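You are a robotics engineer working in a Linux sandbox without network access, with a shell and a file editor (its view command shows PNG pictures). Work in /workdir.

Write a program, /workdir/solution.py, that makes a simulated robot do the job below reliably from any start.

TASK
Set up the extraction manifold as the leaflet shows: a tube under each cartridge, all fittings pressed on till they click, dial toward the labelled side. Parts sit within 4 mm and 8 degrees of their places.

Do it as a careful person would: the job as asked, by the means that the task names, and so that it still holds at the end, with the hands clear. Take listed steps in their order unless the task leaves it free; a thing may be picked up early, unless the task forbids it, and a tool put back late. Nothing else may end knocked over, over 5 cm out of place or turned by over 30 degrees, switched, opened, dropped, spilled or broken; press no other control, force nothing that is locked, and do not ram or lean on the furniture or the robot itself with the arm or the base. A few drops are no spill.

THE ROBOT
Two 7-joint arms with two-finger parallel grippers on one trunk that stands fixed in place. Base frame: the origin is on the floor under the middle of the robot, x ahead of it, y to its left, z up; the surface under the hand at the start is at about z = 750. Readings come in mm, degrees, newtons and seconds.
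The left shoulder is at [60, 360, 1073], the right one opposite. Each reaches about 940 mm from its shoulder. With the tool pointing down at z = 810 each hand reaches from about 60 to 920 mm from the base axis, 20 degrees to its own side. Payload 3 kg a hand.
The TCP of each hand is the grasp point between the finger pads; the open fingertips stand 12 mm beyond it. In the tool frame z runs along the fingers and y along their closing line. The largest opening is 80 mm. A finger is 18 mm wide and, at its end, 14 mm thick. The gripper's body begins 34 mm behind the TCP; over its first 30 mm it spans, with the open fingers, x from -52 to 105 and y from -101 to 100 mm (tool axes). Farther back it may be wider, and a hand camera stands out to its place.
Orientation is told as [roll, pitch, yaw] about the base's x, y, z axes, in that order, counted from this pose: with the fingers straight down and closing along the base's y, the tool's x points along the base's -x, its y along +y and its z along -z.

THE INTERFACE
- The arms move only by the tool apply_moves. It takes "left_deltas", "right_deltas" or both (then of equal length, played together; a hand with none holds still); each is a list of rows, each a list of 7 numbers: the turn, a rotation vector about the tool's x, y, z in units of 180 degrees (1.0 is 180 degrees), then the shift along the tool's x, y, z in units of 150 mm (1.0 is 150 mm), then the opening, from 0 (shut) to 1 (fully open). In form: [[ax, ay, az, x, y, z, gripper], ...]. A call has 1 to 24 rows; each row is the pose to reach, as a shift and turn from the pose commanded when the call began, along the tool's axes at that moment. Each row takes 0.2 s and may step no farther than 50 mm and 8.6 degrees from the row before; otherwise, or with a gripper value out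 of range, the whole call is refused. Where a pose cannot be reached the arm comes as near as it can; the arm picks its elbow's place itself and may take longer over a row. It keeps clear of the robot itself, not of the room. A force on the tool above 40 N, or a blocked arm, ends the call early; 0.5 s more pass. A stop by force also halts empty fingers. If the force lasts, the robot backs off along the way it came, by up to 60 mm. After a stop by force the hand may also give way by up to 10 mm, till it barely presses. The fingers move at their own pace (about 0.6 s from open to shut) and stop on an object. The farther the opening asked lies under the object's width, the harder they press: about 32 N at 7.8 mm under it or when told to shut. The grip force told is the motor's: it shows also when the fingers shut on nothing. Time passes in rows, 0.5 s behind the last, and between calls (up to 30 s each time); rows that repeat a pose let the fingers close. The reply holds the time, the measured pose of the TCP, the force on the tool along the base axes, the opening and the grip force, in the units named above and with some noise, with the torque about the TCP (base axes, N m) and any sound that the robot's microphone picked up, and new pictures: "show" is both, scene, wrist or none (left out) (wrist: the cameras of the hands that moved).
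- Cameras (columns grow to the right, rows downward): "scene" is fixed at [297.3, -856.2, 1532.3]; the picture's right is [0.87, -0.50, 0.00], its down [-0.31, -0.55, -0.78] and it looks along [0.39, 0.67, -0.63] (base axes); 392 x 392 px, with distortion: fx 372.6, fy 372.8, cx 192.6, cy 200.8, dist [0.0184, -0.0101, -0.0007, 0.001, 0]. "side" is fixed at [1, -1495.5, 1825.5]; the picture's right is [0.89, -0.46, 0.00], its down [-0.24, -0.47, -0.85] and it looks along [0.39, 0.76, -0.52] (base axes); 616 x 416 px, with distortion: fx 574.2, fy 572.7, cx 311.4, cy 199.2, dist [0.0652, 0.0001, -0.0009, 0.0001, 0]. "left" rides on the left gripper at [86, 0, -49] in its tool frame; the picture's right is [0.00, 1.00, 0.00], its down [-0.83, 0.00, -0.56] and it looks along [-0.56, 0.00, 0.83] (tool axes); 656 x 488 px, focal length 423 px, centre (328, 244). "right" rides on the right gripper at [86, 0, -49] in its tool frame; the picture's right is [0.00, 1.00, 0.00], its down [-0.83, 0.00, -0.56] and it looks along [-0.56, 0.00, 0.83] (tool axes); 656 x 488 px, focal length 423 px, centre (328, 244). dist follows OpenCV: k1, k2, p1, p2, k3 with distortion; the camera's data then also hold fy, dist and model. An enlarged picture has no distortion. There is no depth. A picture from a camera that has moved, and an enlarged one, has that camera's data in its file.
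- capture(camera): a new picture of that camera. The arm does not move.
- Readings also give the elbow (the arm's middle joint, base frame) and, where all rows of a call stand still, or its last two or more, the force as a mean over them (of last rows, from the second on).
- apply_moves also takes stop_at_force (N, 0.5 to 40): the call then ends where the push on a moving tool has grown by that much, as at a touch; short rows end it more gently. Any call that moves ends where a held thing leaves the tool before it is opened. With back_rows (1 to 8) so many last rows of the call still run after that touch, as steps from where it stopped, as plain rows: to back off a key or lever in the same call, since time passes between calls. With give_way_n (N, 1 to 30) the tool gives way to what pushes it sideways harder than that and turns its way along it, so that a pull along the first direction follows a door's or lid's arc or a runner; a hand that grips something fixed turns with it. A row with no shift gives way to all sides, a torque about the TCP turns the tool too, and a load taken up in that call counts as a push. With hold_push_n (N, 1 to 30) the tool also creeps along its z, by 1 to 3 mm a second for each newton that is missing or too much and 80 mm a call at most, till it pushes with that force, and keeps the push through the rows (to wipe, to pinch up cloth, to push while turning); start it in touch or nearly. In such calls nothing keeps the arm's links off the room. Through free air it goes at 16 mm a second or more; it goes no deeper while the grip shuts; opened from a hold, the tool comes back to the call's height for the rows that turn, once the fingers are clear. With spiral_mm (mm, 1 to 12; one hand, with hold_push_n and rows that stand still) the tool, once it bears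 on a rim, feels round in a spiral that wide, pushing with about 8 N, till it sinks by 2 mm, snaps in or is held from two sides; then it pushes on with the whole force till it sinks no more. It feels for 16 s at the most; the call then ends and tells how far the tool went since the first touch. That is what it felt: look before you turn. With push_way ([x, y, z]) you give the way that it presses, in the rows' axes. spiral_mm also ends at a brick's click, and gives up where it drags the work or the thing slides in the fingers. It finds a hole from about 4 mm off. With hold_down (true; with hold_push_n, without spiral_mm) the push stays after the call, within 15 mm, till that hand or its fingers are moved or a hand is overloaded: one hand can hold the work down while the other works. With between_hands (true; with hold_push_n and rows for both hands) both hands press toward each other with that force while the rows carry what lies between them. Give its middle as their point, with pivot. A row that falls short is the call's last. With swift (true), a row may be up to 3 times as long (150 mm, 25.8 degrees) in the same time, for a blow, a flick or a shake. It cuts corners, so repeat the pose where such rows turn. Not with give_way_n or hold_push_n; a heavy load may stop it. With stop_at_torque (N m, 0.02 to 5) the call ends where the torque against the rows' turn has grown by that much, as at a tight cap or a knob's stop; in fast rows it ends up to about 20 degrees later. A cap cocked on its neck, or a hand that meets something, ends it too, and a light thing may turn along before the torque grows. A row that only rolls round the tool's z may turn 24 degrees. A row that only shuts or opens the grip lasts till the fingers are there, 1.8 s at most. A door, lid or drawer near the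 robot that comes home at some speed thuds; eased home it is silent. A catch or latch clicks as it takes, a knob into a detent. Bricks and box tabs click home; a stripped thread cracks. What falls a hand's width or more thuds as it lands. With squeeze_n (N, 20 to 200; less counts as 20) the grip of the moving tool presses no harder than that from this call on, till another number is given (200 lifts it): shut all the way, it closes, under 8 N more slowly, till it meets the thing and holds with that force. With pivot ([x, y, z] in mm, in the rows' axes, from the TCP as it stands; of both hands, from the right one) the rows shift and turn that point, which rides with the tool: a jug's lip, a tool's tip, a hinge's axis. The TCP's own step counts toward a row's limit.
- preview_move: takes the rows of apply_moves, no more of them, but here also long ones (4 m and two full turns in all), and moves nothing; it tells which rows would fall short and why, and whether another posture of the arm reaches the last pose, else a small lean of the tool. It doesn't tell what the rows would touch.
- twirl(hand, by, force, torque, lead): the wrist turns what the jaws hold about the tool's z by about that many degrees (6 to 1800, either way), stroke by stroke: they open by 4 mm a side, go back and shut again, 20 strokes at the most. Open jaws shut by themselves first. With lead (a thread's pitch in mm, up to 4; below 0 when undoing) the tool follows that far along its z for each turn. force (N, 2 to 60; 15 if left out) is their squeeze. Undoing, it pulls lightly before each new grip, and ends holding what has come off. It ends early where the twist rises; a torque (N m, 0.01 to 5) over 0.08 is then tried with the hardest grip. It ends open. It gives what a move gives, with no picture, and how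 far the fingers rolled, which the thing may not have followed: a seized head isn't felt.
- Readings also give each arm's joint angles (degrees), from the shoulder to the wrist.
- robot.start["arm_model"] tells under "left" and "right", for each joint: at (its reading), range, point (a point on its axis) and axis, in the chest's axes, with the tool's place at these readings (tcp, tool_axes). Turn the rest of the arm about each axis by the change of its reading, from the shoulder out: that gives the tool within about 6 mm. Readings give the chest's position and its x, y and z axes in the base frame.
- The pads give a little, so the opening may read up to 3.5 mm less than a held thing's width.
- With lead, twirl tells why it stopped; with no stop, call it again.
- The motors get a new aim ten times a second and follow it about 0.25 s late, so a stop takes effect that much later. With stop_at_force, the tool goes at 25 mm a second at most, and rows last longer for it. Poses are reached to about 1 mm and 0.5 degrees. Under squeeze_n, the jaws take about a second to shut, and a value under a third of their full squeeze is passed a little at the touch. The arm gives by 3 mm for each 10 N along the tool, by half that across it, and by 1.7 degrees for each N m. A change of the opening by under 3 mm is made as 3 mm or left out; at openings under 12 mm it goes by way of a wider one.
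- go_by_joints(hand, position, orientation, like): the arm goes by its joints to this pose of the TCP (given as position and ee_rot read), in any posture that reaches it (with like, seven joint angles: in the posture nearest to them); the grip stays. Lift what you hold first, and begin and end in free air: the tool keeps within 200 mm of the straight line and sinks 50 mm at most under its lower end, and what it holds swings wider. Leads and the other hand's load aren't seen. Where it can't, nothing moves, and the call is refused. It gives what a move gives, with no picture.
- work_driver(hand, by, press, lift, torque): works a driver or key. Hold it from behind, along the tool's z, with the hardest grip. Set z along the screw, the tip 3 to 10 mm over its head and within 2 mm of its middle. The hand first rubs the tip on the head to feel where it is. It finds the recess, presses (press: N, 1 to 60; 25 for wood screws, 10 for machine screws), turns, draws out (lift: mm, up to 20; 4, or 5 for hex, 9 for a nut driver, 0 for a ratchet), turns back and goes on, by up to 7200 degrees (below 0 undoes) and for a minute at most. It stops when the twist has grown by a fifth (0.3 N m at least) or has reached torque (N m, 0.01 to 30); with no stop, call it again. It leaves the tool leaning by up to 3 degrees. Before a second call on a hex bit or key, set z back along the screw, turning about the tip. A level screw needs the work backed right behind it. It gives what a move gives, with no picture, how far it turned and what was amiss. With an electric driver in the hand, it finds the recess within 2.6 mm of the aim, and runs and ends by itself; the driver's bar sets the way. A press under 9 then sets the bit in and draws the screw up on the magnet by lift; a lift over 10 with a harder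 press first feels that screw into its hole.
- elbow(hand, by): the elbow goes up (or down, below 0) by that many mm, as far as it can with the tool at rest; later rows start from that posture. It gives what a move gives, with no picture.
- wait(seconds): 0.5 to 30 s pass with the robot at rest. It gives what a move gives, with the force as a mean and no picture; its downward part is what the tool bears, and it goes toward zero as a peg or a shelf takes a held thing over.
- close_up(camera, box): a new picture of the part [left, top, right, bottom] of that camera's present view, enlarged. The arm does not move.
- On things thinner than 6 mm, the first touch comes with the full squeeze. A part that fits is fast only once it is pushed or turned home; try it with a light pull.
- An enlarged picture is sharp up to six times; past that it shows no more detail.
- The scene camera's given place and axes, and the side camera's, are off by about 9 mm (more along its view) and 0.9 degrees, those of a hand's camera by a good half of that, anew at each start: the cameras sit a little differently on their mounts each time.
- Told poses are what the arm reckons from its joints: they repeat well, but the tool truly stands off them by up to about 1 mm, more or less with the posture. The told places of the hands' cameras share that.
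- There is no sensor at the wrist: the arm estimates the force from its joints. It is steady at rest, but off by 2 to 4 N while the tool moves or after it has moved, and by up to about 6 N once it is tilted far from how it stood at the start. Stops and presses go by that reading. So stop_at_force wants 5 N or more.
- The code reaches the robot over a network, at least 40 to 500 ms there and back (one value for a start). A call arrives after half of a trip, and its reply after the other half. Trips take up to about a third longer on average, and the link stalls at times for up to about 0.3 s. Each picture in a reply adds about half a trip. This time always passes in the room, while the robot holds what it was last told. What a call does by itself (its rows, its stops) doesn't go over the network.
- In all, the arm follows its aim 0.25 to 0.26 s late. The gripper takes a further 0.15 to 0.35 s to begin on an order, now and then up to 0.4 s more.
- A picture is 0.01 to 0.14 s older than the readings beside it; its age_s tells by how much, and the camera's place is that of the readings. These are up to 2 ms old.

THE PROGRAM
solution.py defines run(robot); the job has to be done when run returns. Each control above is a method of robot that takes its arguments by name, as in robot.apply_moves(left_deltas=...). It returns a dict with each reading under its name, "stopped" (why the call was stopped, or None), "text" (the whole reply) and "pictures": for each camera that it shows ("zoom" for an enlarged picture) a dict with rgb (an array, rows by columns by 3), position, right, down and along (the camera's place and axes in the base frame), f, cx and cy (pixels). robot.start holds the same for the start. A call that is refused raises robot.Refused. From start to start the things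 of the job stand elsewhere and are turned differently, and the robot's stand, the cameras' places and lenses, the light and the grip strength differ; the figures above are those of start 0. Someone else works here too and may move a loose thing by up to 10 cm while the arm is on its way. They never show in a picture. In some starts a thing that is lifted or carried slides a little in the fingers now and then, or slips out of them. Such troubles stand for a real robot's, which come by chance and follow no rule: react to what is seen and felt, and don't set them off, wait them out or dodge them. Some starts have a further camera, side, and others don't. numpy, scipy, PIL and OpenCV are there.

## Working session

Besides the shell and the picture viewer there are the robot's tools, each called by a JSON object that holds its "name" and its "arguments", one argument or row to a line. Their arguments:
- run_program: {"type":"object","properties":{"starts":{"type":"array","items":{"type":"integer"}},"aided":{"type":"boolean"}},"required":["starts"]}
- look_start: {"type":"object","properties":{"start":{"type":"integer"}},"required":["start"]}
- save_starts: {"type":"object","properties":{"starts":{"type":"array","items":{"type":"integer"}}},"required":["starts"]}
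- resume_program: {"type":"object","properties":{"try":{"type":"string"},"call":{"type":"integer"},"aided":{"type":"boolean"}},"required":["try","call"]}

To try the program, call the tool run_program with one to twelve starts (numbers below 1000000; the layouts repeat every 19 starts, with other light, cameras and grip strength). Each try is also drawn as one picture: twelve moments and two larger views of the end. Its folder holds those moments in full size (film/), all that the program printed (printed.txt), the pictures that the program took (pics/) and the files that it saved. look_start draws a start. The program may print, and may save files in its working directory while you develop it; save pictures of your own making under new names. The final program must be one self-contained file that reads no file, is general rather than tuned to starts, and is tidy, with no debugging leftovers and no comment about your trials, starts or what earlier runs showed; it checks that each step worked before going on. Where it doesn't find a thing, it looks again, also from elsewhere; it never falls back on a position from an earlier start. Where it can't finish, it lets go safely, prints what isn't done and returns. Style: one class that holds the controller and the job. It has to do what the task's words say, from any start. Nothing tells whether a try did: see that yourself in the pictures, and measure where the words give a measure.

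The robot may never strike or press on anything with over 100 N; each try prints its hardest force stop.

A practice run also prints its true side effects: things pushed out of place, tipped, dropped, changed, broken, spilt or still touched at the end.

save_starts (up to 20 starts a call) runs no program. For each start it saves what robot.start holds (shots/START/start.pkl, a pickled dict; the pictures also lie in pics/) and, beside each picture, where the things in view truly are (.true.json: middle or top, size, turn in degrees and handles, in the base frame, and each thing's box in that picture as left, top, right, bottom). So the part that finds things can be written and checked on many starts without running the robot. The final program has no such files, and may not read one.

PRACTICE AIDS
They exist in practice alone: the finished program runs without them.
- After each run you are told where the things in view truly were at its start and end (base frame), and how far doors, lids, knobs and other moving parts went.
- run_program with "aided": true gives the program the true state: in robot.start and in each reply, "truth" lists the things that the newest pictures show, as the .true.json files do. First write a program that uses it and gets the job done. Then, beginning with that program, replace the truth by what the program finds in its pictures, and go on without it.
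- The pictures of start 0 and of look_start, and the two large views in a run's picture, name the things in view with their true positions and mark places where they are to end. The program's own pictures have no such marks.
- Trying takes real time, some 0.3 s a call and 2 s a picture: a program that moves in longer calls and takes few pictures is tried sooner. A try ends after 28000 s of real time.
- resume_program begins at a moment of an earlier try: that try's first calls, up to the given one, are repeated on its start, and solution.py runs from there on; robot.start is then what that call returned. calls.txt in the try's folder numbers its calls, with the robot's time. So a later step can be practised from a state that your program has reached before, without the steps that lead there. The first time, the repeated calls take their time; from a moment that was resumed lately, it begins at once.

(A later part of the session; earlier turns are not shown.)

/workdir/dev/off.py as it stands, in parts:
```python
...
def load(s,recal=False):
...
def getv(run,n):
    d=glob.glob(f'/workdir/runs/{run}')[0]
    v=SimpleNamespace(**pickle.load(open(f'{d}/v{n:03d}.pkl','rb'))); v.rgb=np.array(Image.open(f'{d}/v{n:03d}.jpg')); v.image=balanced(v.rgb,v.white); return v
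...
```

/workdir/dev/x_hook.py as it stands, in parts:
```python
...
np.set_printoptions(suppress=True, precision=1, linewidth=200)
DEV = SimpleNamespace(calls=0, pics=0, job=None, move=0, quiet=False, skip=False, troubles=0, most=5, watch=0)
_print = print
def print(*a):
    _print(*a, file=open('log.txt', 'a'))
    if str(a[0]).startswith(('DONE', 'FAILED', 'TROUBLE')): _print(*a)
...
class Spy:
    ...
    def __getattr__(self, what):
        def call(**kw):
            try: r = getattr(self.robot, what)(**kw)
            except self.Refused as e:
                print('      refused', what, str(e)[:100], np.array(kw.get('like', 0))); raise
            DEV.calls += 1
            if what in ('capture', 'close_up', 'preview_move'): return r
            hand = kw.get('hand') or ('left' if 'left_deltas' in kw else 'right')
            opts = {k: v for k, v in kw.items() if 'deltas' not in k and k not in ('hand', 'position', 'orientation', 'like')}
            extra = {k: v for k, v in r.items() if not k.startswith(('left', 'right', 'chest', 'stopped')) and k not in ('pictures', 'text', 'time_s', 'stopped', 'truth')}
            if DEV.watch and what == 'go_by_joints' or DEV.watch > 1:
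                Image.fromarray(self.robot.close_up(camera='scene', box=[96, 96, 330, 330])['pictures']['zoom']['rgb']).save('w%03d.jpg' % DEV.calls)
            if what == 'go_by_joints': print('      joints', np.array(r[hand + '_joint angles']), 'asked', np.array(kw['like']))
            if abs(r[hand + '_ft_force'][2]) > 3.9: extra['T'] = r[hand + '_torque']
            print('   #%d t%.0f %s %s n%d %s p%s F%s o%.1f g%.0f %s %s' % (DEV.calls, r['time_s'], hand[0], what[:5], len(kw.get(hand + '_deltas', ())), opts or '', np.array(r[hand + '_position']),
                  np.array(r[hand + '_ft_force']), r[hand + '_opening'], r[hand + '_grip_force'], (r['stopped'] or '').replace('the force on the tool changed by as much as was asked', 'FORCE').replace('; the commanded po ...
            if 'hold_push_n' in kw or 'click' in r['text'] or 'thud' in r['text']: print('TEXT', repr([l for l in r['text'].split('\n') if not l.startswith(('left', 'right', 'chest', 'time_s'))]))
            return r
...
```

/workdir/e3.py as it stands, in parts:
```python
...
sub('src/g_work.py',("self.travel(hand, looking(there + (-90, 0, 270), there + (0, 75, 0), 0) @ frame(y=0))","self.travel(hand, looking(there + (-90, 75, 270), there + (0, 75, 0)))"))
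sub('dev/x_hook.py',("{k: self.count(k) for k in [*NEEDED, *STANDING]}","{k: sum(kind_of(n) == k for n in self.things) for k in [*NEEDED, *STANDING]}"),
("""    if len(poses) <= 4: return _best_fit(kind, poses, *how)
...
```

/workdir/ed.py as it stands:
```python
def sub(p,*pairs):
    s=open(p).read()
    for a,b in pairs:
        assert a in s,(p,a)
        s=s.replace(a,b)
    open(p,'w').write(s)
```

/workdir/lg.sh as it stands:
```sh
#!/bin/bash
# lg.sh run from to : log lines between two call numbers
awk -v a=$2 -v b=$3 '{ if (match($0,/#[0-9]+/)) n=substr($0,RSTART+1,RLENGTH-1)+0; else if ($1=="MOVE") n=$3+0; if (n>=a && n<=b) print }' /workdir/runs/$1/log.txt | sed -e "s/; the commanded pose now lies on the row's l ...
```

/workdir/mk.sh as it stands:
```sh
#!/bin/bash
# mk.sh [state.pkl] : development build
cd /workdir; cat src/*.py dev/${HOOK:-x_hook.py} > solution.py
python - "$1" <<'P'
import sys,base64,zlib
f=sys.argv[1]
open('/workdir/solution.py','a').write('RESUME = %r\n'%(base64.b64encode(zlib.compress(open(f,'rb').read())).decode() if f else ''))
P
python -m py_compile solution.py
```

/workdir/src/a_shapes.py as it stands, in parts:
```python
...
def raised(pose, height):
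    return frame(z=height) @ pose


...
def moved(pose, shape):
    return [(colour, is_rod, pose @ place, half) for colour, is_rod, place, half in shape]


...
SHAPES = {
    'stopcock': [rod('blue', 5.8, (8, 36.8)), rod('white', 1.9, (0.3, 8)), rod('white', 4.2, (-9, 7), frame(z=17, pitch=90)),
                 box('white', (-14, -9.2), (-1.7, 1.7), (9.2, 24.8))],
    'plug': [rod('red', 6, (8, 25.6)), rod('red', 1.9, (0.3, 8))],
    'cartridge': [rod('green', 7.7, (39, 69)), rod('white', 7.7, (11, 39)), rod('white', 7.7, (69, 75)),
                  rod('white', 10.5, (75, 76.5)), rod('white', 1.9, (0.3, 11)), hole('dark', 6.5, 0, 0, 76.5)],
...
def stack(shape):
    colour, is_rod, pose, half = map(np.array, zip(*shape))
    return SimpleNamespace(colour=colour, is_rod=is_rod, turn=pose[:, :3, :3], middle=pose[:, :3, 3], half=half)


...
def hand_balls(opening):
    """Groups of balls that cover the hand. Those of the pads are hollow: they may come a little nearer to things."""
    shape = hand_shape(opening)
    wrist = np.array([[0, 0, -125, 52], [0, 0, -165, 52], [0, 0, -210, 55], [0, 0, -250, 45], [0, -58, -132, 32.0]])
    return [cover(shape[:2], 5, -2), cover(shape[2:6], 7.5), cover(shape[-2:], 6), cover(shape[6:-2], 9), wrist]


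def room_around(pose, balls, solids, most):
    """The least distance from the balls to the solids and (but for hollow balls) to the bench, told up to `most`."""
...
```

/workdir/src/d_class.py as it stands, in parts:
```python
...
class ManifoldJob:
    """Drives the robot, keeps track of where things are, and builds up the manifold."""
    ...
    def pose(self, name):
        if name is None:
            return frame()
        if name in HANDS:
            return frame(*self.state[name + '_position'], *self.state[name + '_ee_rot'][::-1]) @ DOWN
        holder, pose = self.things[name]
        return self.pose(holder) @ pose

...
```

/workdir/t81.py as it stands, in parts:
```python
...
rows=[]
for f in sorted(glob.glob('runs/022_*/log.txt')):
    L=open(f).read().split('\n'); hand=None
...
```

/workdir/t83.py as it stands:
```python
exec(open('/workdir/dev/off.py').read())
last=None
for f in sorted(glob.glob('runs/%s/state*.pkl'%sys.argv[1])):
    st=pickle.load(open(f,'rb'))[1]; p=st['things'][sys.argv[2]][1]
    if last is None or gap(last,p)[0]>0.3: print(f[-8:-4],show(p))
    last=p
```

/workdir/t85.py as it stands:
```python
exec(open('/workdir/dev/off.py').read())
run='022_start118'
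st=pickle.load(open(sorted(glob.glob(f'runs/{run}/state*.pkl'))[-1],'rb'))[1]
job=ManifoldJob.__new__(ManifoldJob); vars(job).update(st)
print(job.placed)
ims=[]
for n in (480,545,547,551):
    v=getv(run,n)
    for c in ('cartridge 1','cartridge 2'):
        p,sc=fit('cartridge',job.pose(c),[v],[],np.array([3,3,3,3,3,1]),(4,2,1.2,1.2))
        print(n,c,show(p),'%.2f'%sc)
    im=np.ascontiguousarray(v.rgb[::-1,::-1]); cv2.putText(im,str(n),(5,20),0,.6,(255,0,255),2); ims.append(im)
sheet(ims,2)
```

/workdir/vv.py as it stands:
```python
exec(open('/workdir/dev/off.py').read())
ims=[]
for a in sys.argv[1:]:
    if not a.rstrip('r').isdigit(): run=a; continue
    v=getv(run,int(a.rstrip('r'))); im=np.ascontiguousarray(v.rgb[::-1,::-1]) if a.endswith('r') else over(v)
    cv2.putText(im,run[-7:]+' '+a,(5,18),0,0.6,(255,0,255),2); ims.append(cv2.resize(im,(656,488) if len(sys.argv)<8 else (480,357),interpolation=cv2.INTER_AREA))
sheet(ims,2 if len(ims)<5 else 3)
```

View /workdir/v.png

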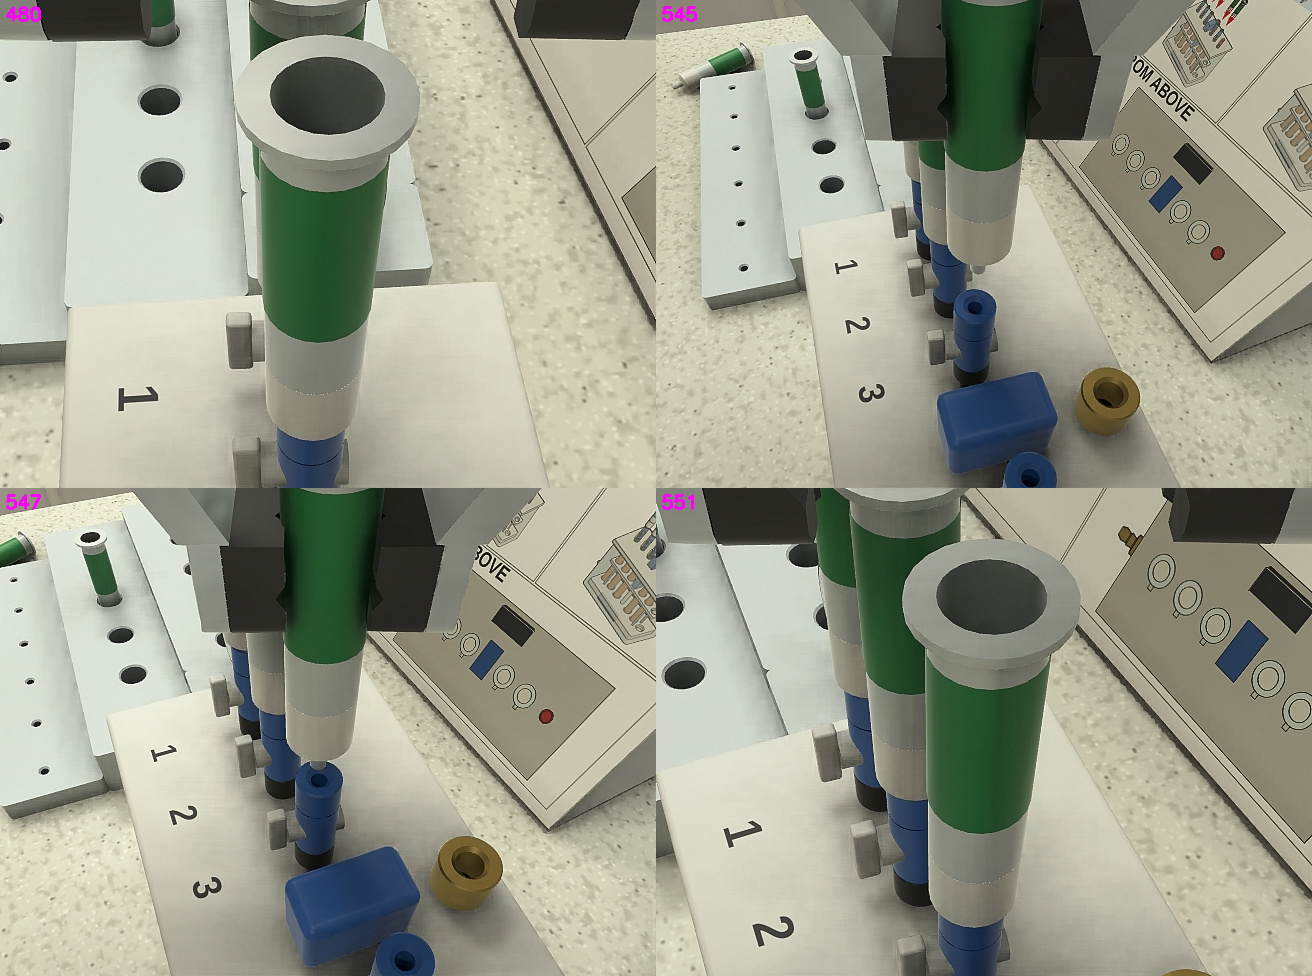

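```bash
cd /workdir; export OMP_NUM_THREADS=1; W=170 ./lg.sh 022_start118 660 720 | grep -v joints; grep TEXT runs/022_start118/log.txt | tail -3 | cut -c1-300
```

```text
 #660 t1234 l n7 sw p[ 544.2 23.1 1133.5] F[2.6 0.2 0.2] o37.0 g0
 #661 t1237 l go_by n0 p[ 330. 480.2 1133.5] F[ 0.3 -1.4 0.1] o37.0 g0
 #662 t1238 l n1 sw p[ 329.4 479.2 1099.3] F[ 1.5 0.7 -0.6] o37.0 g0
 #663 t1243 r n19 sw p[543.4 15.9 869.6] F[-1.4 -1.5 0.5] o25.5 g0
 fit v664 cartridge 0.88 d[-0.2 0.8 0.5] r[ 0.1 0.1 -0.2]
 #665 t1245 r n3 p[542.7 16.5 835.4] F[-2.2 -0.6 0.2] o25.5 g0
 #666 t1247 r n5 {F10} p[543.6 15.7 810.7] F[-2.4 -1.4 -0.4] o25.5 g0
 #667 t1249 r n1 p[543.5 15.7 810.6] F[-2.5 -1.5 -0.3] o14.5 g38
 #668 t1252 r n10 sw p[ 544. 16.8 1139.8] F[-0.7 -1.2 -1.8] o14.5 g38
 #669 t1254 r go_by n0 p[ 564.7 -241.8 1139.9] F[-1. -1.1 -2.9] o14.5 g38
 #670 t1255 r n4 sw p[ 564.3 -239.9 994.9] F[-0.8 -1.7 -0.5] o14.5 g38
 fit v671 cartridge 0.79 d[0.5 0.3 0.5] r[ 0.3 -0.4 -0.3]
 fit v671 stopcock 0.72 d[0.6 0.8 0.1] r[ 0. 0. -1.1]
 #672 t1257 r n2 p[ 566.5 -240.2 981.1] F[-0.7 -1.3 0.7] o14.5 g38
 fit v673 cartridge 0.85 d[-0.1 -0.4 -1.1] r[-0.2 0.1 -0.3]
 fit v673 stopcock 0.84 d[0.6 0.6 0.1] r[ 0. 0. -0.4]
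 #674 t1262 r n24 {F24} p[ 566.4 -240.4 968.5] F[-1.9 -2.3 1.2] o14.5 g38 stopped in row 22: FORCE {'heard': 'snap', }
 #675 t1264 r n1 p[ 565.2 -240.7 967.3] F[-1.1 -1.9 -1.1] o36.6 g0
 #676 t1265 r n4 p[ 564.9 -240.6 1012.9] F[-0.2 -1.4 -1.9] o36.6 g0
 fit v677 cartridge 0.88 d[-0.2 -0.5 0.2] r[0.1 0.2 1. ]
MOVE call 677 t1265 step 17: cartridge 3 right 144/-0>89/-0 to stopcock 1 [ 0. 0. 29.] cost 0.1 
 #678 t1272 r n18 sw p[555.9 98. 870.4] F[-0.1 -0.9 -0.5] o25.6 g0
 fit v679 cartridge 0.72 d[-0.8 -0.3 0.3] r[-0.3 0.6 1.9]
 #680 t1273 r n3 p[555.1 97.2 834.8] F[ 0.8 -1. -0.3] o25.6 g0
 #681 t1275 r n5 {F10} p[555.5 98.1 811.3] F[ 0. -0.4 -0.8] o25.6 g0
 #682 t1276 r n1 p[555.5 98.1 811.3] F[ 0.9 -0.8 0.6] o14.5 g38
 #683 t1282 r n21 sw p[ 567. -267.7 995.5] F[-2.2 -1.6 -0.9] o14.5 g38
 fit v684 cartridge 0.79 d[-0.2 4.5 1.3] r[4.3 0.1 0.7]
 fit v684 stopcock 0.73 d[-0.9 0.2 0. ] r[ 0. 0. -2.2]
 #685 t1283 r n2 p[ 566.3 -266.5 980.7] F[-0.2 -0.8 0. ] o14.5 g38
 fit v686 cartridge 0.83 d[-0.1 0.2 -0.5] r[0.3 0.1 0.4]
 fit v686 stopcock 0.79 d[-0.9 0.3 0.1] r[ 0. 0. -1.4]
 #687 t1289 r n24 {F24} p[ 567.2 -268.3 969.3] F[-1.5 -1.9 -0.8] o14.5 g38 stopped in row 21: FORCE {'heard': 'snap', }
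 #688 t1290 r n1 p[ 566.2 -268.5 968.5] F[-0.5 -1.3 -1.1] o36.6 g0
 #689 t1292 r n4 p[ 566.5 -268.4 1013.2] F[-0.9 -0.6 -1.5] o36.6 g0
 fit v690 cartridge 0.87 d[-0. -0.9 0.1] r[-0.2 0.5 -1.1]
MOVE call 690 t1292 step 18: gauge 1 right -14/14r-31>-8/14r-31 to lid [37. 0. 21.] cost 2.3 
 #691 t1297 r n19 sw p[629.5 -3.1 879.3] F[ 0. -0.8 -1. ] o51.6 g0
 fit v692 gauge 0.76 d[-0.5 0.1 0.1] r[0.1 0.1 0. ]
 #693 t1299 r n3 p[619.2 -19.8 850.2] F[ 0.4 -0.1 -0.3] o51.6 g0
 #694 t1301 r n5 {F10} p[610.4 -30.4 828.5] F[ 0.9 0.4 -0.6] o51.6 g0
 #695 t1303 r n1 p[610.6 -30.5 828.5] F[ 0.1 -0.7 -1. ] o40.5 g38
 #696 t1307 r n13 sw p[ 610. -214.2 956.7] F[ 0.1 -0.8 -0.8] o40.5 g38
 fit v697 gauge 0.71 d[-0.9 -0. 0.2] r[0.2 0.9 0.4]
 fit v697 lid 0.65 d[ 0.4 -2. 0.1] r[ 0. -0. 0.]
 #698 t1308 r n2 p[ 611.2 -215.1 943.2] F[-0.2 -1.6 -1. ] o40.5 g38
 fit v699 gauge 0.56 d[0.1 0.1 0.1] r[ 0. -0.1 0.2]
 fit v699 gauge 0.60 d[3.4 0.1 0.7] r[-0.7 -1.8 -0.8]
 fit v699 gauge 0.56 d[-1.2 0.7 0.7] r[0.6 0.5 2.4]
 fit v699 lid 0.73 d[ 0.4 -2. 0.1] r[ 0. -0. 0.1]
 #700 t1314 r n24 {F24} p[ 611.3 -215.9 929.7] F[ 1.5 -0.6 0.8] o40.5 g38 stopped in row 19: FORCE {'heard': 'snap', }
 #701 t1315 r n1 p[ 610.9 -216.6 928.3] F[ 0.4 -0.5 -0.1] o62.5 g0
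 #702 t1317 r n4 p[ 610.7 -216.3 974.2] F[ 0.4 -0.8 -1.8] o62.5 g0
 fit v703 gauge 0.66 d[-0.2 -1.1 0.5] r[ 0. 0.1 -1.3]
 #704 t1321 r n15 sw p[ 330. -519.3 1101.1] F[ 0.1 -0.6 -1.3] o62.5 g0
The manifold is set up.
DONE t1321
TEXT ['the right tool went since the first touch: [0.4, -1.0, -0.1]', 'stops so far: 1, the hardest at 40 N']
TEXT ['the right tool went since the first touch: [-0.4, -0.7, -0.2]', 'stops so far: 1, the hardest at 40 N']
TEXT ['the right tool went since the first touch: [0.7, -1.4, -2.2]', 'stops so far: 1, the hardest at 40 N']
```

```bash
cd /workdir; export OMP_NUM_THREADS=1; sed -i 's/(480,545,547,551)/(671,677,697,699,703,690)/' t85.py; python t85.py | grep "cartridge 2 "
```

```text
671 cartridge 2  567.7 -160.6  913.1 lean   1.4 to   16.1  x-axis   -3.3/ -1.4 0.69
677 cartridge 2  568.3 -161.2  912.8 lean   1.1 to  116.4  x-axis   -3.3/  0.6 0.36
697 cartridge 2  567.9 -161.1  912.1 lean   0.7 to  100.0  x-axis   -3.3/  0.2 0.00
699 cartridge 2  567.9 -161.1  912.1 lean   0.7 to  100.0  x-axis   -3.3/  0.2 0.00
703 cartridge 2  567.9 -161.1  912.1 lean   0.7 to  100.0  x-axis   -3.3/  0.2 0.00
690 cartridge 2  566.9 -161.4  911.7 lean   0.9 to   51.2  x-axis   -3.3/ -0.5 0.12
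```

View /workdir/v.png

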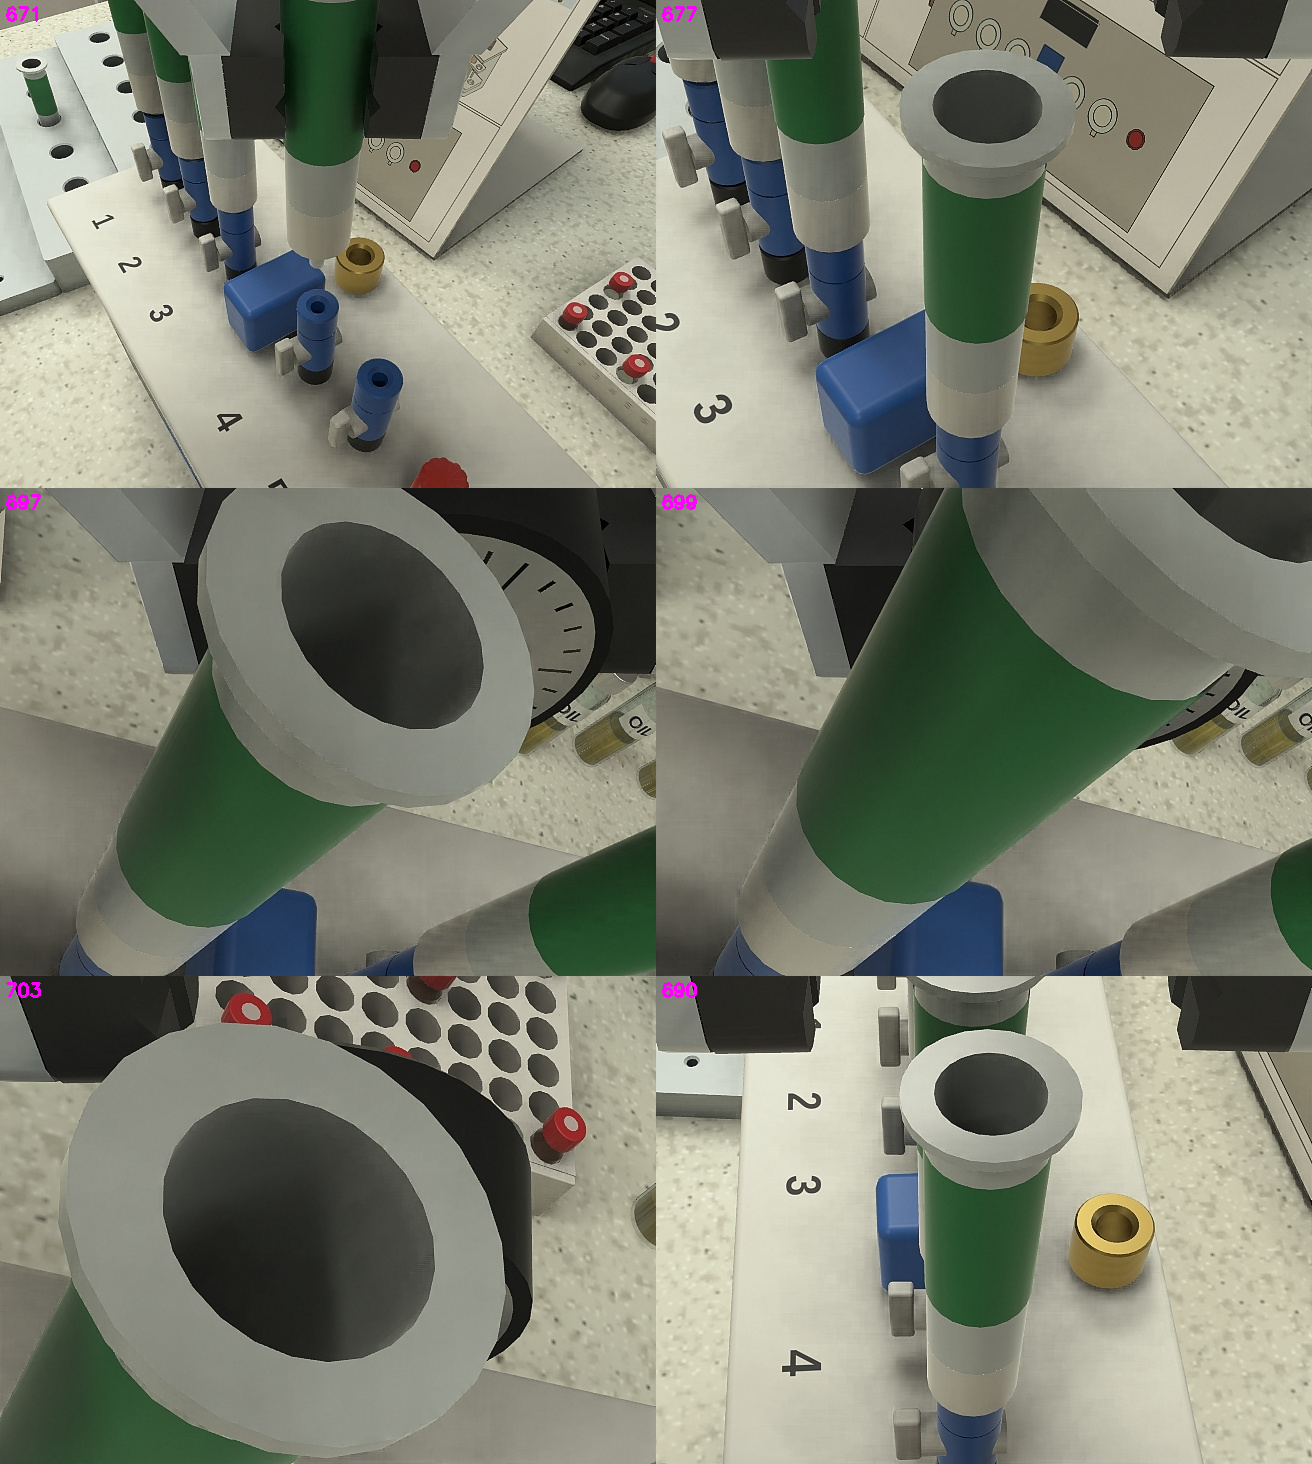

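```bash
cd /workdir; python - <<'E'
from ed import sub
sub('dev/x_hook.py',("""            if 'hold_push_n' in kw""","""            if DEV.truth:
                t = self.robot.capture(camera='scene')['truth']
                print('      truth', [(e['name'][-9:], *np.round(e['middle'], 1).tolist()) for e in (t['things'] if isinstance(t, dict) else t) if DEV.truth in e['name']])
            if 'hold_push_n' in kw"""),("watch=0)","watch=0, truth='')"))
E
cp -r src src_022; ./mk.sh runs/022_start118/state0690.pkl; echo "DEV.truth='cartridge'" >> solution.py; grep -n "^ *69[01]" runs/022_start118/calls.txt; python -c "
import json;d=json.load(open('shots/0/pics/000_scene.true.json'));print(d['things'][0])"
```

```text
690:690 1291.9 s close_up
691:691 1297.3 s apply_moves
{'name': 'glass manifold tank', 'centre': [772.0, -186.0, 811.0], 'size': [232.0, 96.0, 122.0], 'yaw': -94.0, 'tilt': 0, 'foot_top_z': [750.0, 872.0], 'box': [189, 179, 255, 263]}
```

{"name": "resume_program", "arguments": {
  "try": "022_start118",
  "call": 690,
  "aided": true
}}

```text
start 118: the program ran to its end; ended at 1277 s after 2 calls; force stops 5, the hardest at 41 N; side effects: none; picture: runs/023_start118/film.png
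truly, at the start (base frame, mm): glass manifold tank middle [566.0, -205.0, 811.0], turned -90.0 degrees; white tube carrier middle [467.0, -526.0, 805.0], turned -93.0 degrees; white manifold lid middle [582.0, -532.0, 775.0], turned -93.0 degrees; amber test tube middle [596.0, 194.0, 804.0], turned -90.0 degrees; amber test tube middle [596.0, 152.0, 804.0], turned -90.0 degrees; amber test tube middle [596.0, 110.0, 804.0], turned -90.0 degrees; amber test tube middle [596.0, 68.0, 804.0], turned -90.0 degrees; amber test tube middle [596.0, 26.0, 804.0], turned -90.0 degrees; blue stopcock middle [385.0, 25.0, 755.0], turned 14.0 degrees; green sorbent cartridge middle [369.0, 78.0, 759.0], turned 30.0 degrees; blue stopcock middle [379.0, 143.0, 755.0], turned -44.0 degrees; green sorbent cartridge middle [443.0, 235.0, 759.0], turned -153.0 degrees; blue stopcock middle [418.0, -73.0, 755.0], turned 18.0 degrees; green sorbent cartridge middle [530.0, 110.0, 792.0], turned -90.0 degrees; blue stopcock middle [481.0, -91.0, 755.0], turned 164.0 degrees; green sorbent cartridge middle [530.0, 68.0, 792.0], turned -90.0 degrees
truly, at the end (base frame, mm): glass manifold tank middle [566.0, -205.0, 811.0], turned -90.0 degrees; white tube carrier middle [566.0, -217.0, 809.0], turned -90.0 degrees; white manifold lid middle [567.0, -215.0, 885.0], turned -90.0 degrees; amber test tube middle [566.0, -270.0, 812.0], turned -89.0 degrees; amber test tube middle [567.0, -243.0, 812.0], turned -89.0 degrees; amber test tube middle [566.0, -193.0, 812.0], turned -89.0 degrees; amber test tube middle [566.0, -165.0, 812.0], turned -90.0 degrees; amber test tube middle [566.0, -137.0, 812.0], turned -75.0 degrees; blue stopcock middle [543.0, -244.0, 887.0], turned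 -128.0 degrees; green sorbent cartridge middle [567.0, -240.0, 921.0], turned 17.0 degrees; blue stopcock middle [563.0, -190.0, 903.0], turned -94.0 degrees; green sorbent cartridge middle [404.0, -112.0, 759.0], turned -88.0 degrees; blue stopcock middle [425.0, -75.0, 755.0], turned 13.0 degrees; green sorbent cartridge middle [567.0, -268.0, 921.0], turned -158.0 degrees; blue stopcock middle [564.0, -133.0, 902.0], turned -95.0 degrees; green sorbent cartridge middle [549.0, 56.0, 792.0], turned -91.0 degrees
FAILED step 18 KeyError('middle') ['    self.state = self.robot.apply_moves(**rows, **options)', '                 ~~~~~~~~~~~~~~~~~~~~~~^^^^^^^^^^^^^^^^^^^', '  File "solution.py", line 1591, in call', "    print('      truth', [(e['name'][-9:], *np.round(e['middle'], 1).tolist()) for e in (t['things'] if isinstance(t, dict) else t) if DEV.truth in e['name']])", '                                                     ~^^^^^^^^^^']
```

```bash
cd /workdir; export OMP_NUM_THREADS=1; cat > t86.py <<'E'
exec(open('/workdir/dev/off.py').read())
for d in sorted(glob.glob('runs/022_*')):
    run=d[5:]
    st=pickle.load(open(sorted(glob.glob(f'runs/{run}/state*.pkl'))[-1],'rb'))[1]
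    job=ManifoldJob.__new__(ManifoldJob); vars(job).update(st)
    if len(job.placed)<18: continue
    L=open(d+'/log.txt').read().split('\n')
    mv=[l for l in L if l.startswith('MOVE')][-1]
    n=int(re.findall(r'fit v(\d+) gauge',"\n".join(L))[-1]); v=getv(run,n); tool=raised(v.tool,-45)
    op=float(re.findall(r' o([\d.]+) g',"\n".join(L))[-1])
    o=[]
    for gi,g in enumerate(hand_balls(round(op))):
        for k in range(13,18):
            s=stack(moved(job.pose(job.placed[k]),SHAPES['cartridge']))
            r=[room_around(raised(tool,h),g,s,12) for h in range(0,90,5)]
            if min(r)<12: o.append('g%d c%d %.1f@%d'%(gi,k-12,min(r),5*np.argmin(r)))
    print(run[-3:],mv[mv.index('gauge'):].replace('to lid [37.  0. 21.]',''),op,o,re.findall(r'fit v\d+ gauge ([\d.]+)',"\n".join(L))[-4:])
E
python t86.py
```

```text
110 gauge 1 left -2/8r-15>-8/8r-15  cost 1.7  62.4 ['g3 c4 11.9@5', 'g3 c5 10.4@0'] ['0.76', '0.77', '0.80', '0.79']
111 gauge 1 right -4/15r-16>-5/15r-16  cost 1.8  63.6 ['g3 c1 10.2@30', 'g3 c2 9.6@20', 'g3 c3 9.5@15', 'g3 c4 11.6@0'] ['0.78', '0.74', '0.76', '0.80']
112 gauge 1 right 89/16>-2/16  cost 1.1  64.0 [] ['0.77', '0.80', '0.81', '0.79']
116 gauge 1 right -1/8>-2/8  cost 0.8  64.0 ['g3 c3 10.5@10', 'g3 c4 11.5@10', 'g3 c5 10.5@10'] ['0.73', '0.81', '0.81', '0.79']
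117 gauge 1 right 29/8>2/8  cost 0.8  63.9 ['g3 c1 10.0@15', 'g3 c2 10.3@15', 'g3 c3 11.1@15', 'g3 c4 10.7@15', 'g3 c5 11.9@10'] ['0.79', '0.86', '0.86', '0.79']
118 gauge 1 right -14/14r-31>-8/14r-31  cost 2.3  62.5 ['g2 c2 7.6@0', 'g2 c3 10.1@0'] ['0.56', '0.60', '0.56', '0.66']
119 gauge 1 left -25/14r-31>-12/14r-31  cost 3.8  62.5 ['g2 c2 4.5@0', 'g2 c3 10.7@0'] ['0.67', '0.70', '0.68', '0.72']
120 gauge 1 right -0/8>-4/8  cost 0.9  63.8 ['g3 c1 9.7@10', 'g3 c2 11.8@10', 'g3 c3 11.5@10', 'g3 c4 11.6@10'] ['0.78', '0.84', '0.84', '0.80']
122 gauge 1 right 119/8>0/8  cost 1.1  63.7 ['g3 c1 11.3@10', 'g3 c2 10.4@10'] ['0.80', '0.82', '0.82', '0.80']
123 gauge 1 right -2/8r-15>-5/8r-15  cost 2.7  63.5 ['g3 c1 10.9@35', 'g3 c2 10.6@25', 'g3 c4 9.6@5', 'g3 c5 10.3@0'] ['0.75', '0.79', '0.80', '0.80']
```

```bash
cd /workdir; export OMP_NUM_THREADS=1; python t83.py 022_start121 tank | head; W=170 ./lg.sh 022_start121 16 64 | grep -v joints
```

```text
0016  720.7 -284.0  750.0 lean   0.0 to -111.2  x-axis   -0.4/  0.0
0057  766.8 -237.8  750.0 lean   0.0 to  -89.6  x-axis   -0.6/ -0.0
0067  751.5 -240.6  751.1 lean   0.2 to   62.8  x-axis   -0.5/ -0.1
0086  749.5 -240.7  751.1 lean   0.2 to   62.5  x-axis   -1.0/ -0.1
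0197  751.5 -240.4  751.1 lean   0.2 to   62.7  x-axis   -0.8/ -0.1
0229  750.8 -239.8  751.1 lean   0.2 to   62.7  x-axis   -0.8/ -0.1
0272  750.9 -240.2  751.1 lean   0.2 to   62.7  x-axis   -0.8/ -0.1
0304  750.5 -240.6  751.1 lean   0.2 to   62.7  x-axis   -0.8/ -0.1
0383  749.9 -241.1  751.1 lean   0.2 to   62.7  x-axis   -0.8/ -0.1
0417  750.4 -241.6  751.1 lean   0.2 to   62.7  x-axis   -0.8/ -0.1
 #16 t30 l n13 sw p[ 329.7 480.5 1099.1] F[-1. -1. -0.1] o80.2 g0 
 found {'tube': 5, 'cartridge': 5, 'stopcock': 5, 'plug': 1, 'gauge': 1, 'rack': 1, 'tank': 1, 'lid': 1, 'carrier': 1}
MOVE call 16 t30 step 0: stopcock 3 right 11/-20>-139/-20 to rack [-63.1 -30.3 6. ] cost 1.8 
 #17 t34 r n8 sw p[ 593.3 -269.7 821.7] F[-0.4 -0.1 1.9] o21.7 g0 
 fit v18 stopcock 0.88 d[-0.1 -0.3 -0. ] r[ 0.1 -0.1 -0. ]
 #19 t36 r n3 p[ 605.1 -267.9 789. ] F[ 0.7 -2. 2.1] o21.7 g0 
 #20 t38 r n5 {F10} p[ 612.6 -265.9 765.1] F[1. 0.3 3.3] o21.7 g0 
 #21 t39 r n1 p[ 612.5 -265.8 765.1] F[1.3 0.1 3.3] o10.6 g34 
 #22 t45 r n24 sw p[ 527.1 -122.5 873.1] F[-0.1 -0.7 2.6] o10.6 g34 
 #23 t47 r n7 sw p[ 523.5 -119.4 782.1] F[ 0.2 -0.8 1. ] o10.6 g34 
 #24 t48 r n4 {F8} p[ 524.5 -118.9 764.9] F[-0.5 -2.1 4.1] o10.6 g34 {'T': [-0.15, -0.01, -0.15]}
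 #25 t49 r n1 p[ 524.6 -118.8 765. ] F[-0.4 -0.1 1.9] o10.6 g34 
 #26 t50 r n1 p[ 524.6 -118.7 765. ] F[ 0. -0.1 1.1] o33.4 g0 
 #27 t52 r n4 p[ 524.8 -119. 810.6] F[ 0.7 -0.3 -0.3] o33.4 g0 
 fit v28 stopcock 0.85 d[0.9 0.8 0.1] r[ 0.3 -0.1 -1. ]
MOVE call 28 t52 step 0: stopcock 5 left -35/-20>-145/-20 to rack [ -61.7 -122. 6. ] cost 3.3 
 #29 t55 r n6 sw p[ 524.9 -118.4 1035.4] F[1.4 0. 0. ] o33.4 g0 
 #30 t59 r go_by n0 p[ 329.6 -519.9 1099.9] F[ 2.3 -0.1 1.6] o33.4 g0 
 #31 t60 r n1 sw p[ 330.4 -519.5 1099.8] F[ 2. -0.5 1.6] o33.4 g0 
 #32 t66 l n23 sw p[ 602.6 -213.8 819.5] F[ 0.1 -1.6 -0.4] o28.5 g0 
 fit v33 stopcock 0.80 d[ 0.8 -1.5 -0. ] r[ 1.7 -2.6 1. ]
 #34 t68 l n3 p[ 616.2 -221.2 789.3] F[-1.3 0.4 0.5] o28.5 g0 
 #35 t70 l n5 {F10} p[ 622.4 -227. 765.1] F[-1.1 -1.4 3.2] o28.5 g0 
 #36 t71 l n1 p[ 622.4 -226.9 765. ] F[-0.8 -1.4 1.3] o0.0 g23 
 #37 t72 l n1 p[ 622.4 -227. 765.1] F[-1.2 -1.4 1.3] o28.9 g0 
 #38 t74 l n4 p[ 606.5 -214. 820.2] F[-1.4 -0.9 0.1] o28.9 g0 
TROUBLE step 0 call 38 the stopcock was missed
 #39 t79 l n24 sw p[ 330.3 479.1 1101.6] F[-1.7 -1.1 -0.5] o28.9 g0 
 #40 t82 l n6 sw p[ 458.1 184.6 1130.7] F[-2.4 -0.2 -0.1] o79.8 g0 
 #43 t84 l n5 sw p[ 540.1 358.4 1090.4] F[-0.8 0.6 -0.7] o79.8 g0 
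 #46 t87 l n5 sw p[ 596.9 118.4 1069.9] F[-2.1 -1.8 0.1] o79.8 g0 
 #49 t91 l n10 sw p[ 549.4 60.3 1067.6] F[-1.5 -0.3 -1. ] o79.8 g0 
 #52 t94 l n7 sw p[475.7 112.3 963.8] F[-1.9 -2.4 -0.2] o79.8 g0 
 #55 t108 r n2 sw p[ 470.4 -254.9 1020. ] F[3.7 0.9 2. ] o80.2 g0 
 #56 t110 r go_by n0 p[ 329.6 -519.9 1100.1] F[1.6 0.8 2.9] o80.2 g0 
 #57 t111 r n1 sw p[ 330.7 -520. 1100.1] F[2.3 1.6 3.3] o80.2 g0 
 found {'tube': 5, 'cartridge': 5, 'stopcock': 5, 'plug': 1, 'gauge': 1, 'rack': 1, 'tank': 1, 'lid': 1, 'carrier': 1}
MOVE call 57 t111 step 0: tank right 89/-0>89/-0 to rack [ 137.6 -174.8 -0. ] cost 0.3 
 #58 t114 l n13 sw p[ 330.7 479.5 1101.7] F[-1.7 -1.3 -0.2] o79.8 g0 
 #59 t118 r n15 sw p[ 667.5 -166.1 899. ] F[ 0.3 -0.5 1.3] o14.8 g0 
 fit v60 tank 0.75 d[-0.3 0.1 -0. ] r[ 0. -0. 0.1]
 #61 t122 r n13 sw p[ 721.7 -237.3 927.1] F[ 0.8 -0.7 1.4] o14.8 g0 
 #62 t123 r n3 p[ 721.3 -236.9 892.1] F[1.1 0.5 1. ] o14.8 g0 
 #63 t125 r n5 {F10} p[ 721.8 -237.4 866.3] F[ 2.3 -0.1 0.9] o14.8 g0 
 #64 t126 r n1 p[ 721.7 -237.2 867.5] F[2.5 0.5 1.4] o6.1 g34 
```

```bash
cd /workdir; W=170 ./lg.sh 022_start121 508 552 | grep -v joints
```

```text
 #508 t902 l n8 sw p[579.5 -18.7 816.1] F[-2.6 1. 1. ] o25.8 g0 
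 fit v509 cartridge 0.71 d[-0.3 0.2 -0.1] r[ 0. -0.1 0.1]
 #510 t904 l n3 p[558.4 -23.9 789. ] F[-2. -0.9 0.9] o25.8 g0 
 #511 t906 l n5 {F10} p[541.8 -27.6 770.4] F[-1.8 0.2 1.8] o25.8 g0 
 #512 t907 l n1 p[541.8 -27.5 770.4] F[-1.8 0.2 1.8] o14.1 g34 
 #513 t910 l n10 sw p[ 542.1 -28.9 1130.4] F[-2.5 -1.5 0.6] o14.1 g34 
 #514 t913 l go_by n0 p[ 672. -20.6 1130.3] F[ 0.7 -2.2 0.9] o14.1 g35 
 #515 t915 l n7 sw p[672.4 -20.6 887.6] F[-0.8 -0.7 0.6] o14.1 g34 
 fit v516 cartridge 0.48 d[-0.3 0.3 0.4] r[ 0.2 -0.1 -0.3]
 fit v516 cartridge 0.54 d[-3.3 1.5 2.4] r[ 0.5 -1.3 -0.8]
 fit v516 cartridge 0.46 d[-0.2 -0.1 -0.1] r[-0.1 -0.1 0.1]
 fit v516 rack 0.41 d[ 1.1 -0.3 0.1] r[ 0. -0. -0.]
 #517 t918 l n5 p[673. -21.6 845.4] F[ 0.1 -1.4 1.2] o14.1 g34 
 fit v518 cartridge 0.55 d[-0.6 0.1 0.5] r[-0.1 0.1 0.1]
 fit v518 cartridge 0.58 d[-1.8 0.3 2.7] r[-0.4 -0.5 0.3]
 fit v518 cartridge 0.53 d[-0.7 0.2 -0.1] r[0.1 0.5 0. ]
 fit v518 rack 0.41 d[1.1 0. 0. ] r[ 0. 0. -0.]
 #519 t920 l n3 p[673.6 -21.2 837.7] F[-0.3 -1.8 0.8] o14.1 g34 
 #520 t922 l n5 {F12} p[674.2 -21.4 814.7] F[-1.3 -1.4 0.9] o14.1 g34 
 #521 t922 l n1 p[674.3 -21.2 811.3] F[-1.8 -1.2 1. ] o14.1 g34 
 #522 t924 l n1 p[674.3 -21.2 811.3] F[-1.6 -1.4 0.2] o37.2 g0 
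 #523 t925 l n4 p[674.1 -21.6 856.2] F[-0.7 -0.9 1.3] o37.2 g0 
 fit v524 cartridge 0.74 d[ 0.4 0.3 -1. ] r[ 0. -0.1 0. ]
MOVE call 524 t925 step 15: cartridge 5 right 15/-0>74/0 to stopcock 2 [ 0. 0. 29.] cost 0.3 
 #525 t928 l n7 sw p[ 674.1 -20.9 1131.3] F[-2.1 -2. 0.6] o37.2 g0 
 #526 t932 l go_by n0 p[ 329.4 480.6 1131.2] F[-2.5 -2.4 0.4] o37.2 g0 
 #527 t933 l n1 sw p[ 330.4 478.7 1099.9] F[-2.1 -1.3 0.4] o37.2 g0 
 #528 t938 r n20 sw p[680. -21.6 873.3] F[0.3 0.2 3.1] o25.8 g0 
 fit v529 cartridge 0.60 d[-1.7 0.2 -0.9] r[ 0.1 -0.2 0.1]
 #530 t940 r n3 p[679.6 -22.7 836. ] F[0.5 1.2 0.8] o25.8 g0 
 #531 t941 r n5 {F10} p[680.5 -22.5 826. ] F[0.1 0.1 1.3] o25.8 g0 stopped in row 4: FORCE 
 #532 t942 r n3 p[678.7 -23.6 869.7] F[ 1.6 -2.6 0.2] o25.8 g0 
TROUBLE step 15 call 532 the hand met something on its way to the cartridge
 #533 t947 r n21 sw p[ 332.1 -519.9 1103. ] F[0.4 2.6 0. ] o25.8 g0 
 #534 t949 l n7 sw p[ 430.3 115.8 1135.1] F[-3.7 -0.3 1.5] o80.2 g0 
 #537 t952 l n6 sw p[ 525. 273.1 1077.6] F[-1.9 -2.1 -0.2] o80.2 g0 
 #540 t954 l n8 sw p[ 580.1 96. 1072.4] F[-2.8 -0.3 0.3] o80.2 g0 
 #543 t957 l n5 sw p[ 520.7 -27.2 1084.8] F[-1.4 -2.4 0.7] o80.2 g0 
 #546 t960 l n3 sw p[ 521.2 -27.7 1159.8] F[-1.7 -0.8 0.1] o80.2 g0 
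 #547 t965 l go_by n0 p[ 329.7 480.5 1160.1] F[-1.4 -1.7 0.1] o80.2 g0 
 #548 t966 l n2 sw p[ 330. 479.1 1099.5] F[-0.4 -1.4 -0.4] o80.2 g0 
 found {'tube': 5, 'cartridge': 5, 'stopcock': 5, 'plug': 1, 'gauge': 1, 'rack': 1, 'tank': 1, 'lid': 1, 'carrier': 1}
MOVE call 548 t966 step 15: cartridge 5 right 155/9r19>89/16 to stopcock 2 [ 0. 0. 29.] cost 1.8 
 #549 t970 r n14 sw p[ 769.5 -175.7 1031. ] F[0.6 0.8 3.3] o25.8 g0 
 fit v550 cartridge 0.18 d[ 3.3 -1.1 -0.2] r[-0.3 0.1 10.7]
 fit v550 cartridge 0.19 d[-3.6 3.5 -0.1] r[ 0.1 -0.1 -1.8]
TROUBLE step 15 call 550 the cartridge is not where it should be
 #551 t975 r n21 sw p[ 330.1 -519.7 1100.1] F[3. 0. 1.2] o25.8 g0 
 #552 t977 l n6 sw p[ 458.8 149.8 1112. ] F[-2. -1.9 0.7] o80.2 g0 
```

```bash
cd /workdir; export OMP_NUM_THREADS=1; cat t66.py; python t66.py 022 2>&1 | cut -c1-250
```

```text
exec(open('/workdir/dev/off.py').read())
# jumps of things between consecutive plan states, other than the moved one
for d in sorted(glob.glob('runs/'+sys.argv[1]+'*')):
    log=open(d+'/log.txt').read().split('\n'); tr=[(int(l.split()[4]),l) for l in log if l.startswith('TROUBLE')]
    S=[pickle.load(open(f,'rb')) for f in sorted(glob.glob(d+'/state*.pkl'))]
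    def marks(st):
        j=ManifoldJob.__new__(ManifoldJob); vars(j).update(st); out=[]
        for n in j.things:
            if j.base(n) in j.things and j.things[j.base(n)][0] not in HANDS: out.append((n,(j.pose(n)@SHAPES[kind_of(n)][0][2])[:3,3],j.pose(n)))
        return out
    for c,l in tr:
        a=[s for s in S if s[0]<c]; b=[s for s in S if s[0]>c]
        if not a or not b: continue
        A,B=marks(a[-1][1]),marks(b[0][1])
        f=lambda X,Y:['%s(%.0f,%.0f,%.0f h%.0f)'%(n,*p,heading(P[:3,2]) if not upright(P) else heading(P[:3,0])) for n,p,P in X if min([norm(p-q) for m,q,_ in Y if kind_of(m)==kind_of(n)]+[999])>6]
        print(d[-3:],l[8:60],'|',*f(A,B)[:4],'->',*f(B,A)[:4])
110 step 0 call 18 the stopcock is not where it should b | stopcock 2(500,-28,756 h-128) -> stopcock 2(469,33,756 h-111)
110 step 0 call 48 the right arm was stopped on its way: | stopcock 3(512,-204,756 h-28) -> stopcock 3(491,-155,756 h-165)
110 step 9 call 270 the left arm does not get there | stopcock 2(469,33,756 h-111) -> stopcock 2(512,85,777 h-46)
110 step 12 call 401 the right arm does not get there | plug 1(412,182,756 h-74) -> plug 1(512,127,772 h30)
111 step 0 call 43 the stopcock is not where it should b | stopcock 5(507,-117,756 h99) -> stopcock 5(443,154,756 h72)
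111 step 0 call 125 the right arm was stopped on its way | ->
111 step 11 call 381 the hand met something on its way t | ->
112 step 10 call 295 the stopcock is not where it should | stopcock 4(531,-66,756 h-122) -> stopcock 4(493,-157,756 h-128)
112 step 10 call 315 the left arm was stopped on its way | ->
112 step 10 call 333 the left arm was stopped on its way | ->
113 step 0 call 47 the cartridge is not where it should  | cartridge 5(687,-78,759 h14) -> cartridge 5(579,-92,759 h-169)
113 step 6 call 224 the left arm was stopped on its way: | gauge 1(796,-14,829 h-1) ->
113 step 9 call 313 the stopcock is not where it should  | stopcock 5(570,261,755 h94) -> stopcock 5(651,303,756 h111)
113 step 10 call 376 the stopcock is not where it should | stopcock 1(582,-203,756 h-45) -> stopcock 1(572,78,756 h-105)
113 step 11 call 442 the left arm was stopped on its way | stopcock 4(583,29,756 h-98) ->
116 step 8 call 206 the right arm does not get there | stopcock 5(492,8,756 h152) -> stopcock 5(563,26,777 h-16)
116 step 12 call 365 the left arm was stopped on its way | ->
117 step 10 call 316 the stopcock is not where it should | stopcock 3(516,-43,755 h41) -> stopcock 3(575,-76,755 h65)
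118 step 0 call 26 the stopcock was missed | stopcock 3(485,-88,756 h74) -> stopcock 3(573,-71,756 h89)
118 step 15 call 510 the stopcock is not where it was | ->
118 step 16 call 584 the cartridge does not go in | rack(465,90,757 h0) cartridge 3(530,110,808 h0) cartridge 4(382,28,760 h86) gauge 1(596,-14,829 h-0) -> rack(485,86,757 h-6) cartridge 3(555,98,808 h-6) gauge 1(605,-30,829 h-6) cartridge 4(426,-115
118 step 16 call 603 the cartridge does not go in | rack(465,90,757 h0) cartridge 3(530,110,808 h0) cartridge 4(382,28,760 h86) gauge 1(596,-14,829 h-0) -> rack(485,86,757 h-6) cartridge 3(555,98,808 h-6) gauge 1(605,-30,829 h-6) cartridge 4(426,-115
119 step 0 call 26 the plug was missed | ->
119 step 7 call 204 the right arm was stopped on its way | ->
119 step 7 call 224 the right arm was stopped on its way | ->
119 step 9 call 341 the right arm was stopped on its way | ->
119 step 18 call 630 the gauge is not seen in the jaws | ->
120 step 10 call 257 the left arm does not get there | stopcock 2(499,261,756 h41) stopcock 4(549,275,756 h-178) -> stopcock 2(513,-17,777 h-61) stopcock 4(547,245,756 h177)
121 step 0 call 38 the stopcock was missed | tank(673,-284,771 h-0) stopcock 5(613,-212,756 h-55) -> tank(719,-237,771 h-1) stopcock 5(607,-209,756 h-78)
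121 step 15 call 532 the hand met something on its way t | cartridge 5(682,-23,808 h-15) -> cartridge 5(767,-198,971 h-1)
121 step 15 call 550 the cartridge is not where it shoul | cartridge 5(767,-198,971 h-1) -> cartridge 5(681,-23,807 h0)
121 step 15 call 569 the hand met something on its way t | ->
121 step 15 call 592 the hand met something on its way t | cartridge 5(682,-23,807 h1) -> cartridge 5(757,-203,975 h-3)
122 step 9 call 278 the left arm was stopped on its way: | stopcock 2(605,198,756 h61) -> stopcock 2(568,255,756 h126)
123 step 15 call 453 the cartridge is not where it shoul | cartridge 5(496,-21,761 h142) -> cartridge 5(495,28,760 h124)
```

```bash
cd /workdir; export OMP_NUM_THREADS=1; python vv.py 022_start121 33 509 516 518 524 529
```

```text
(no output)
```

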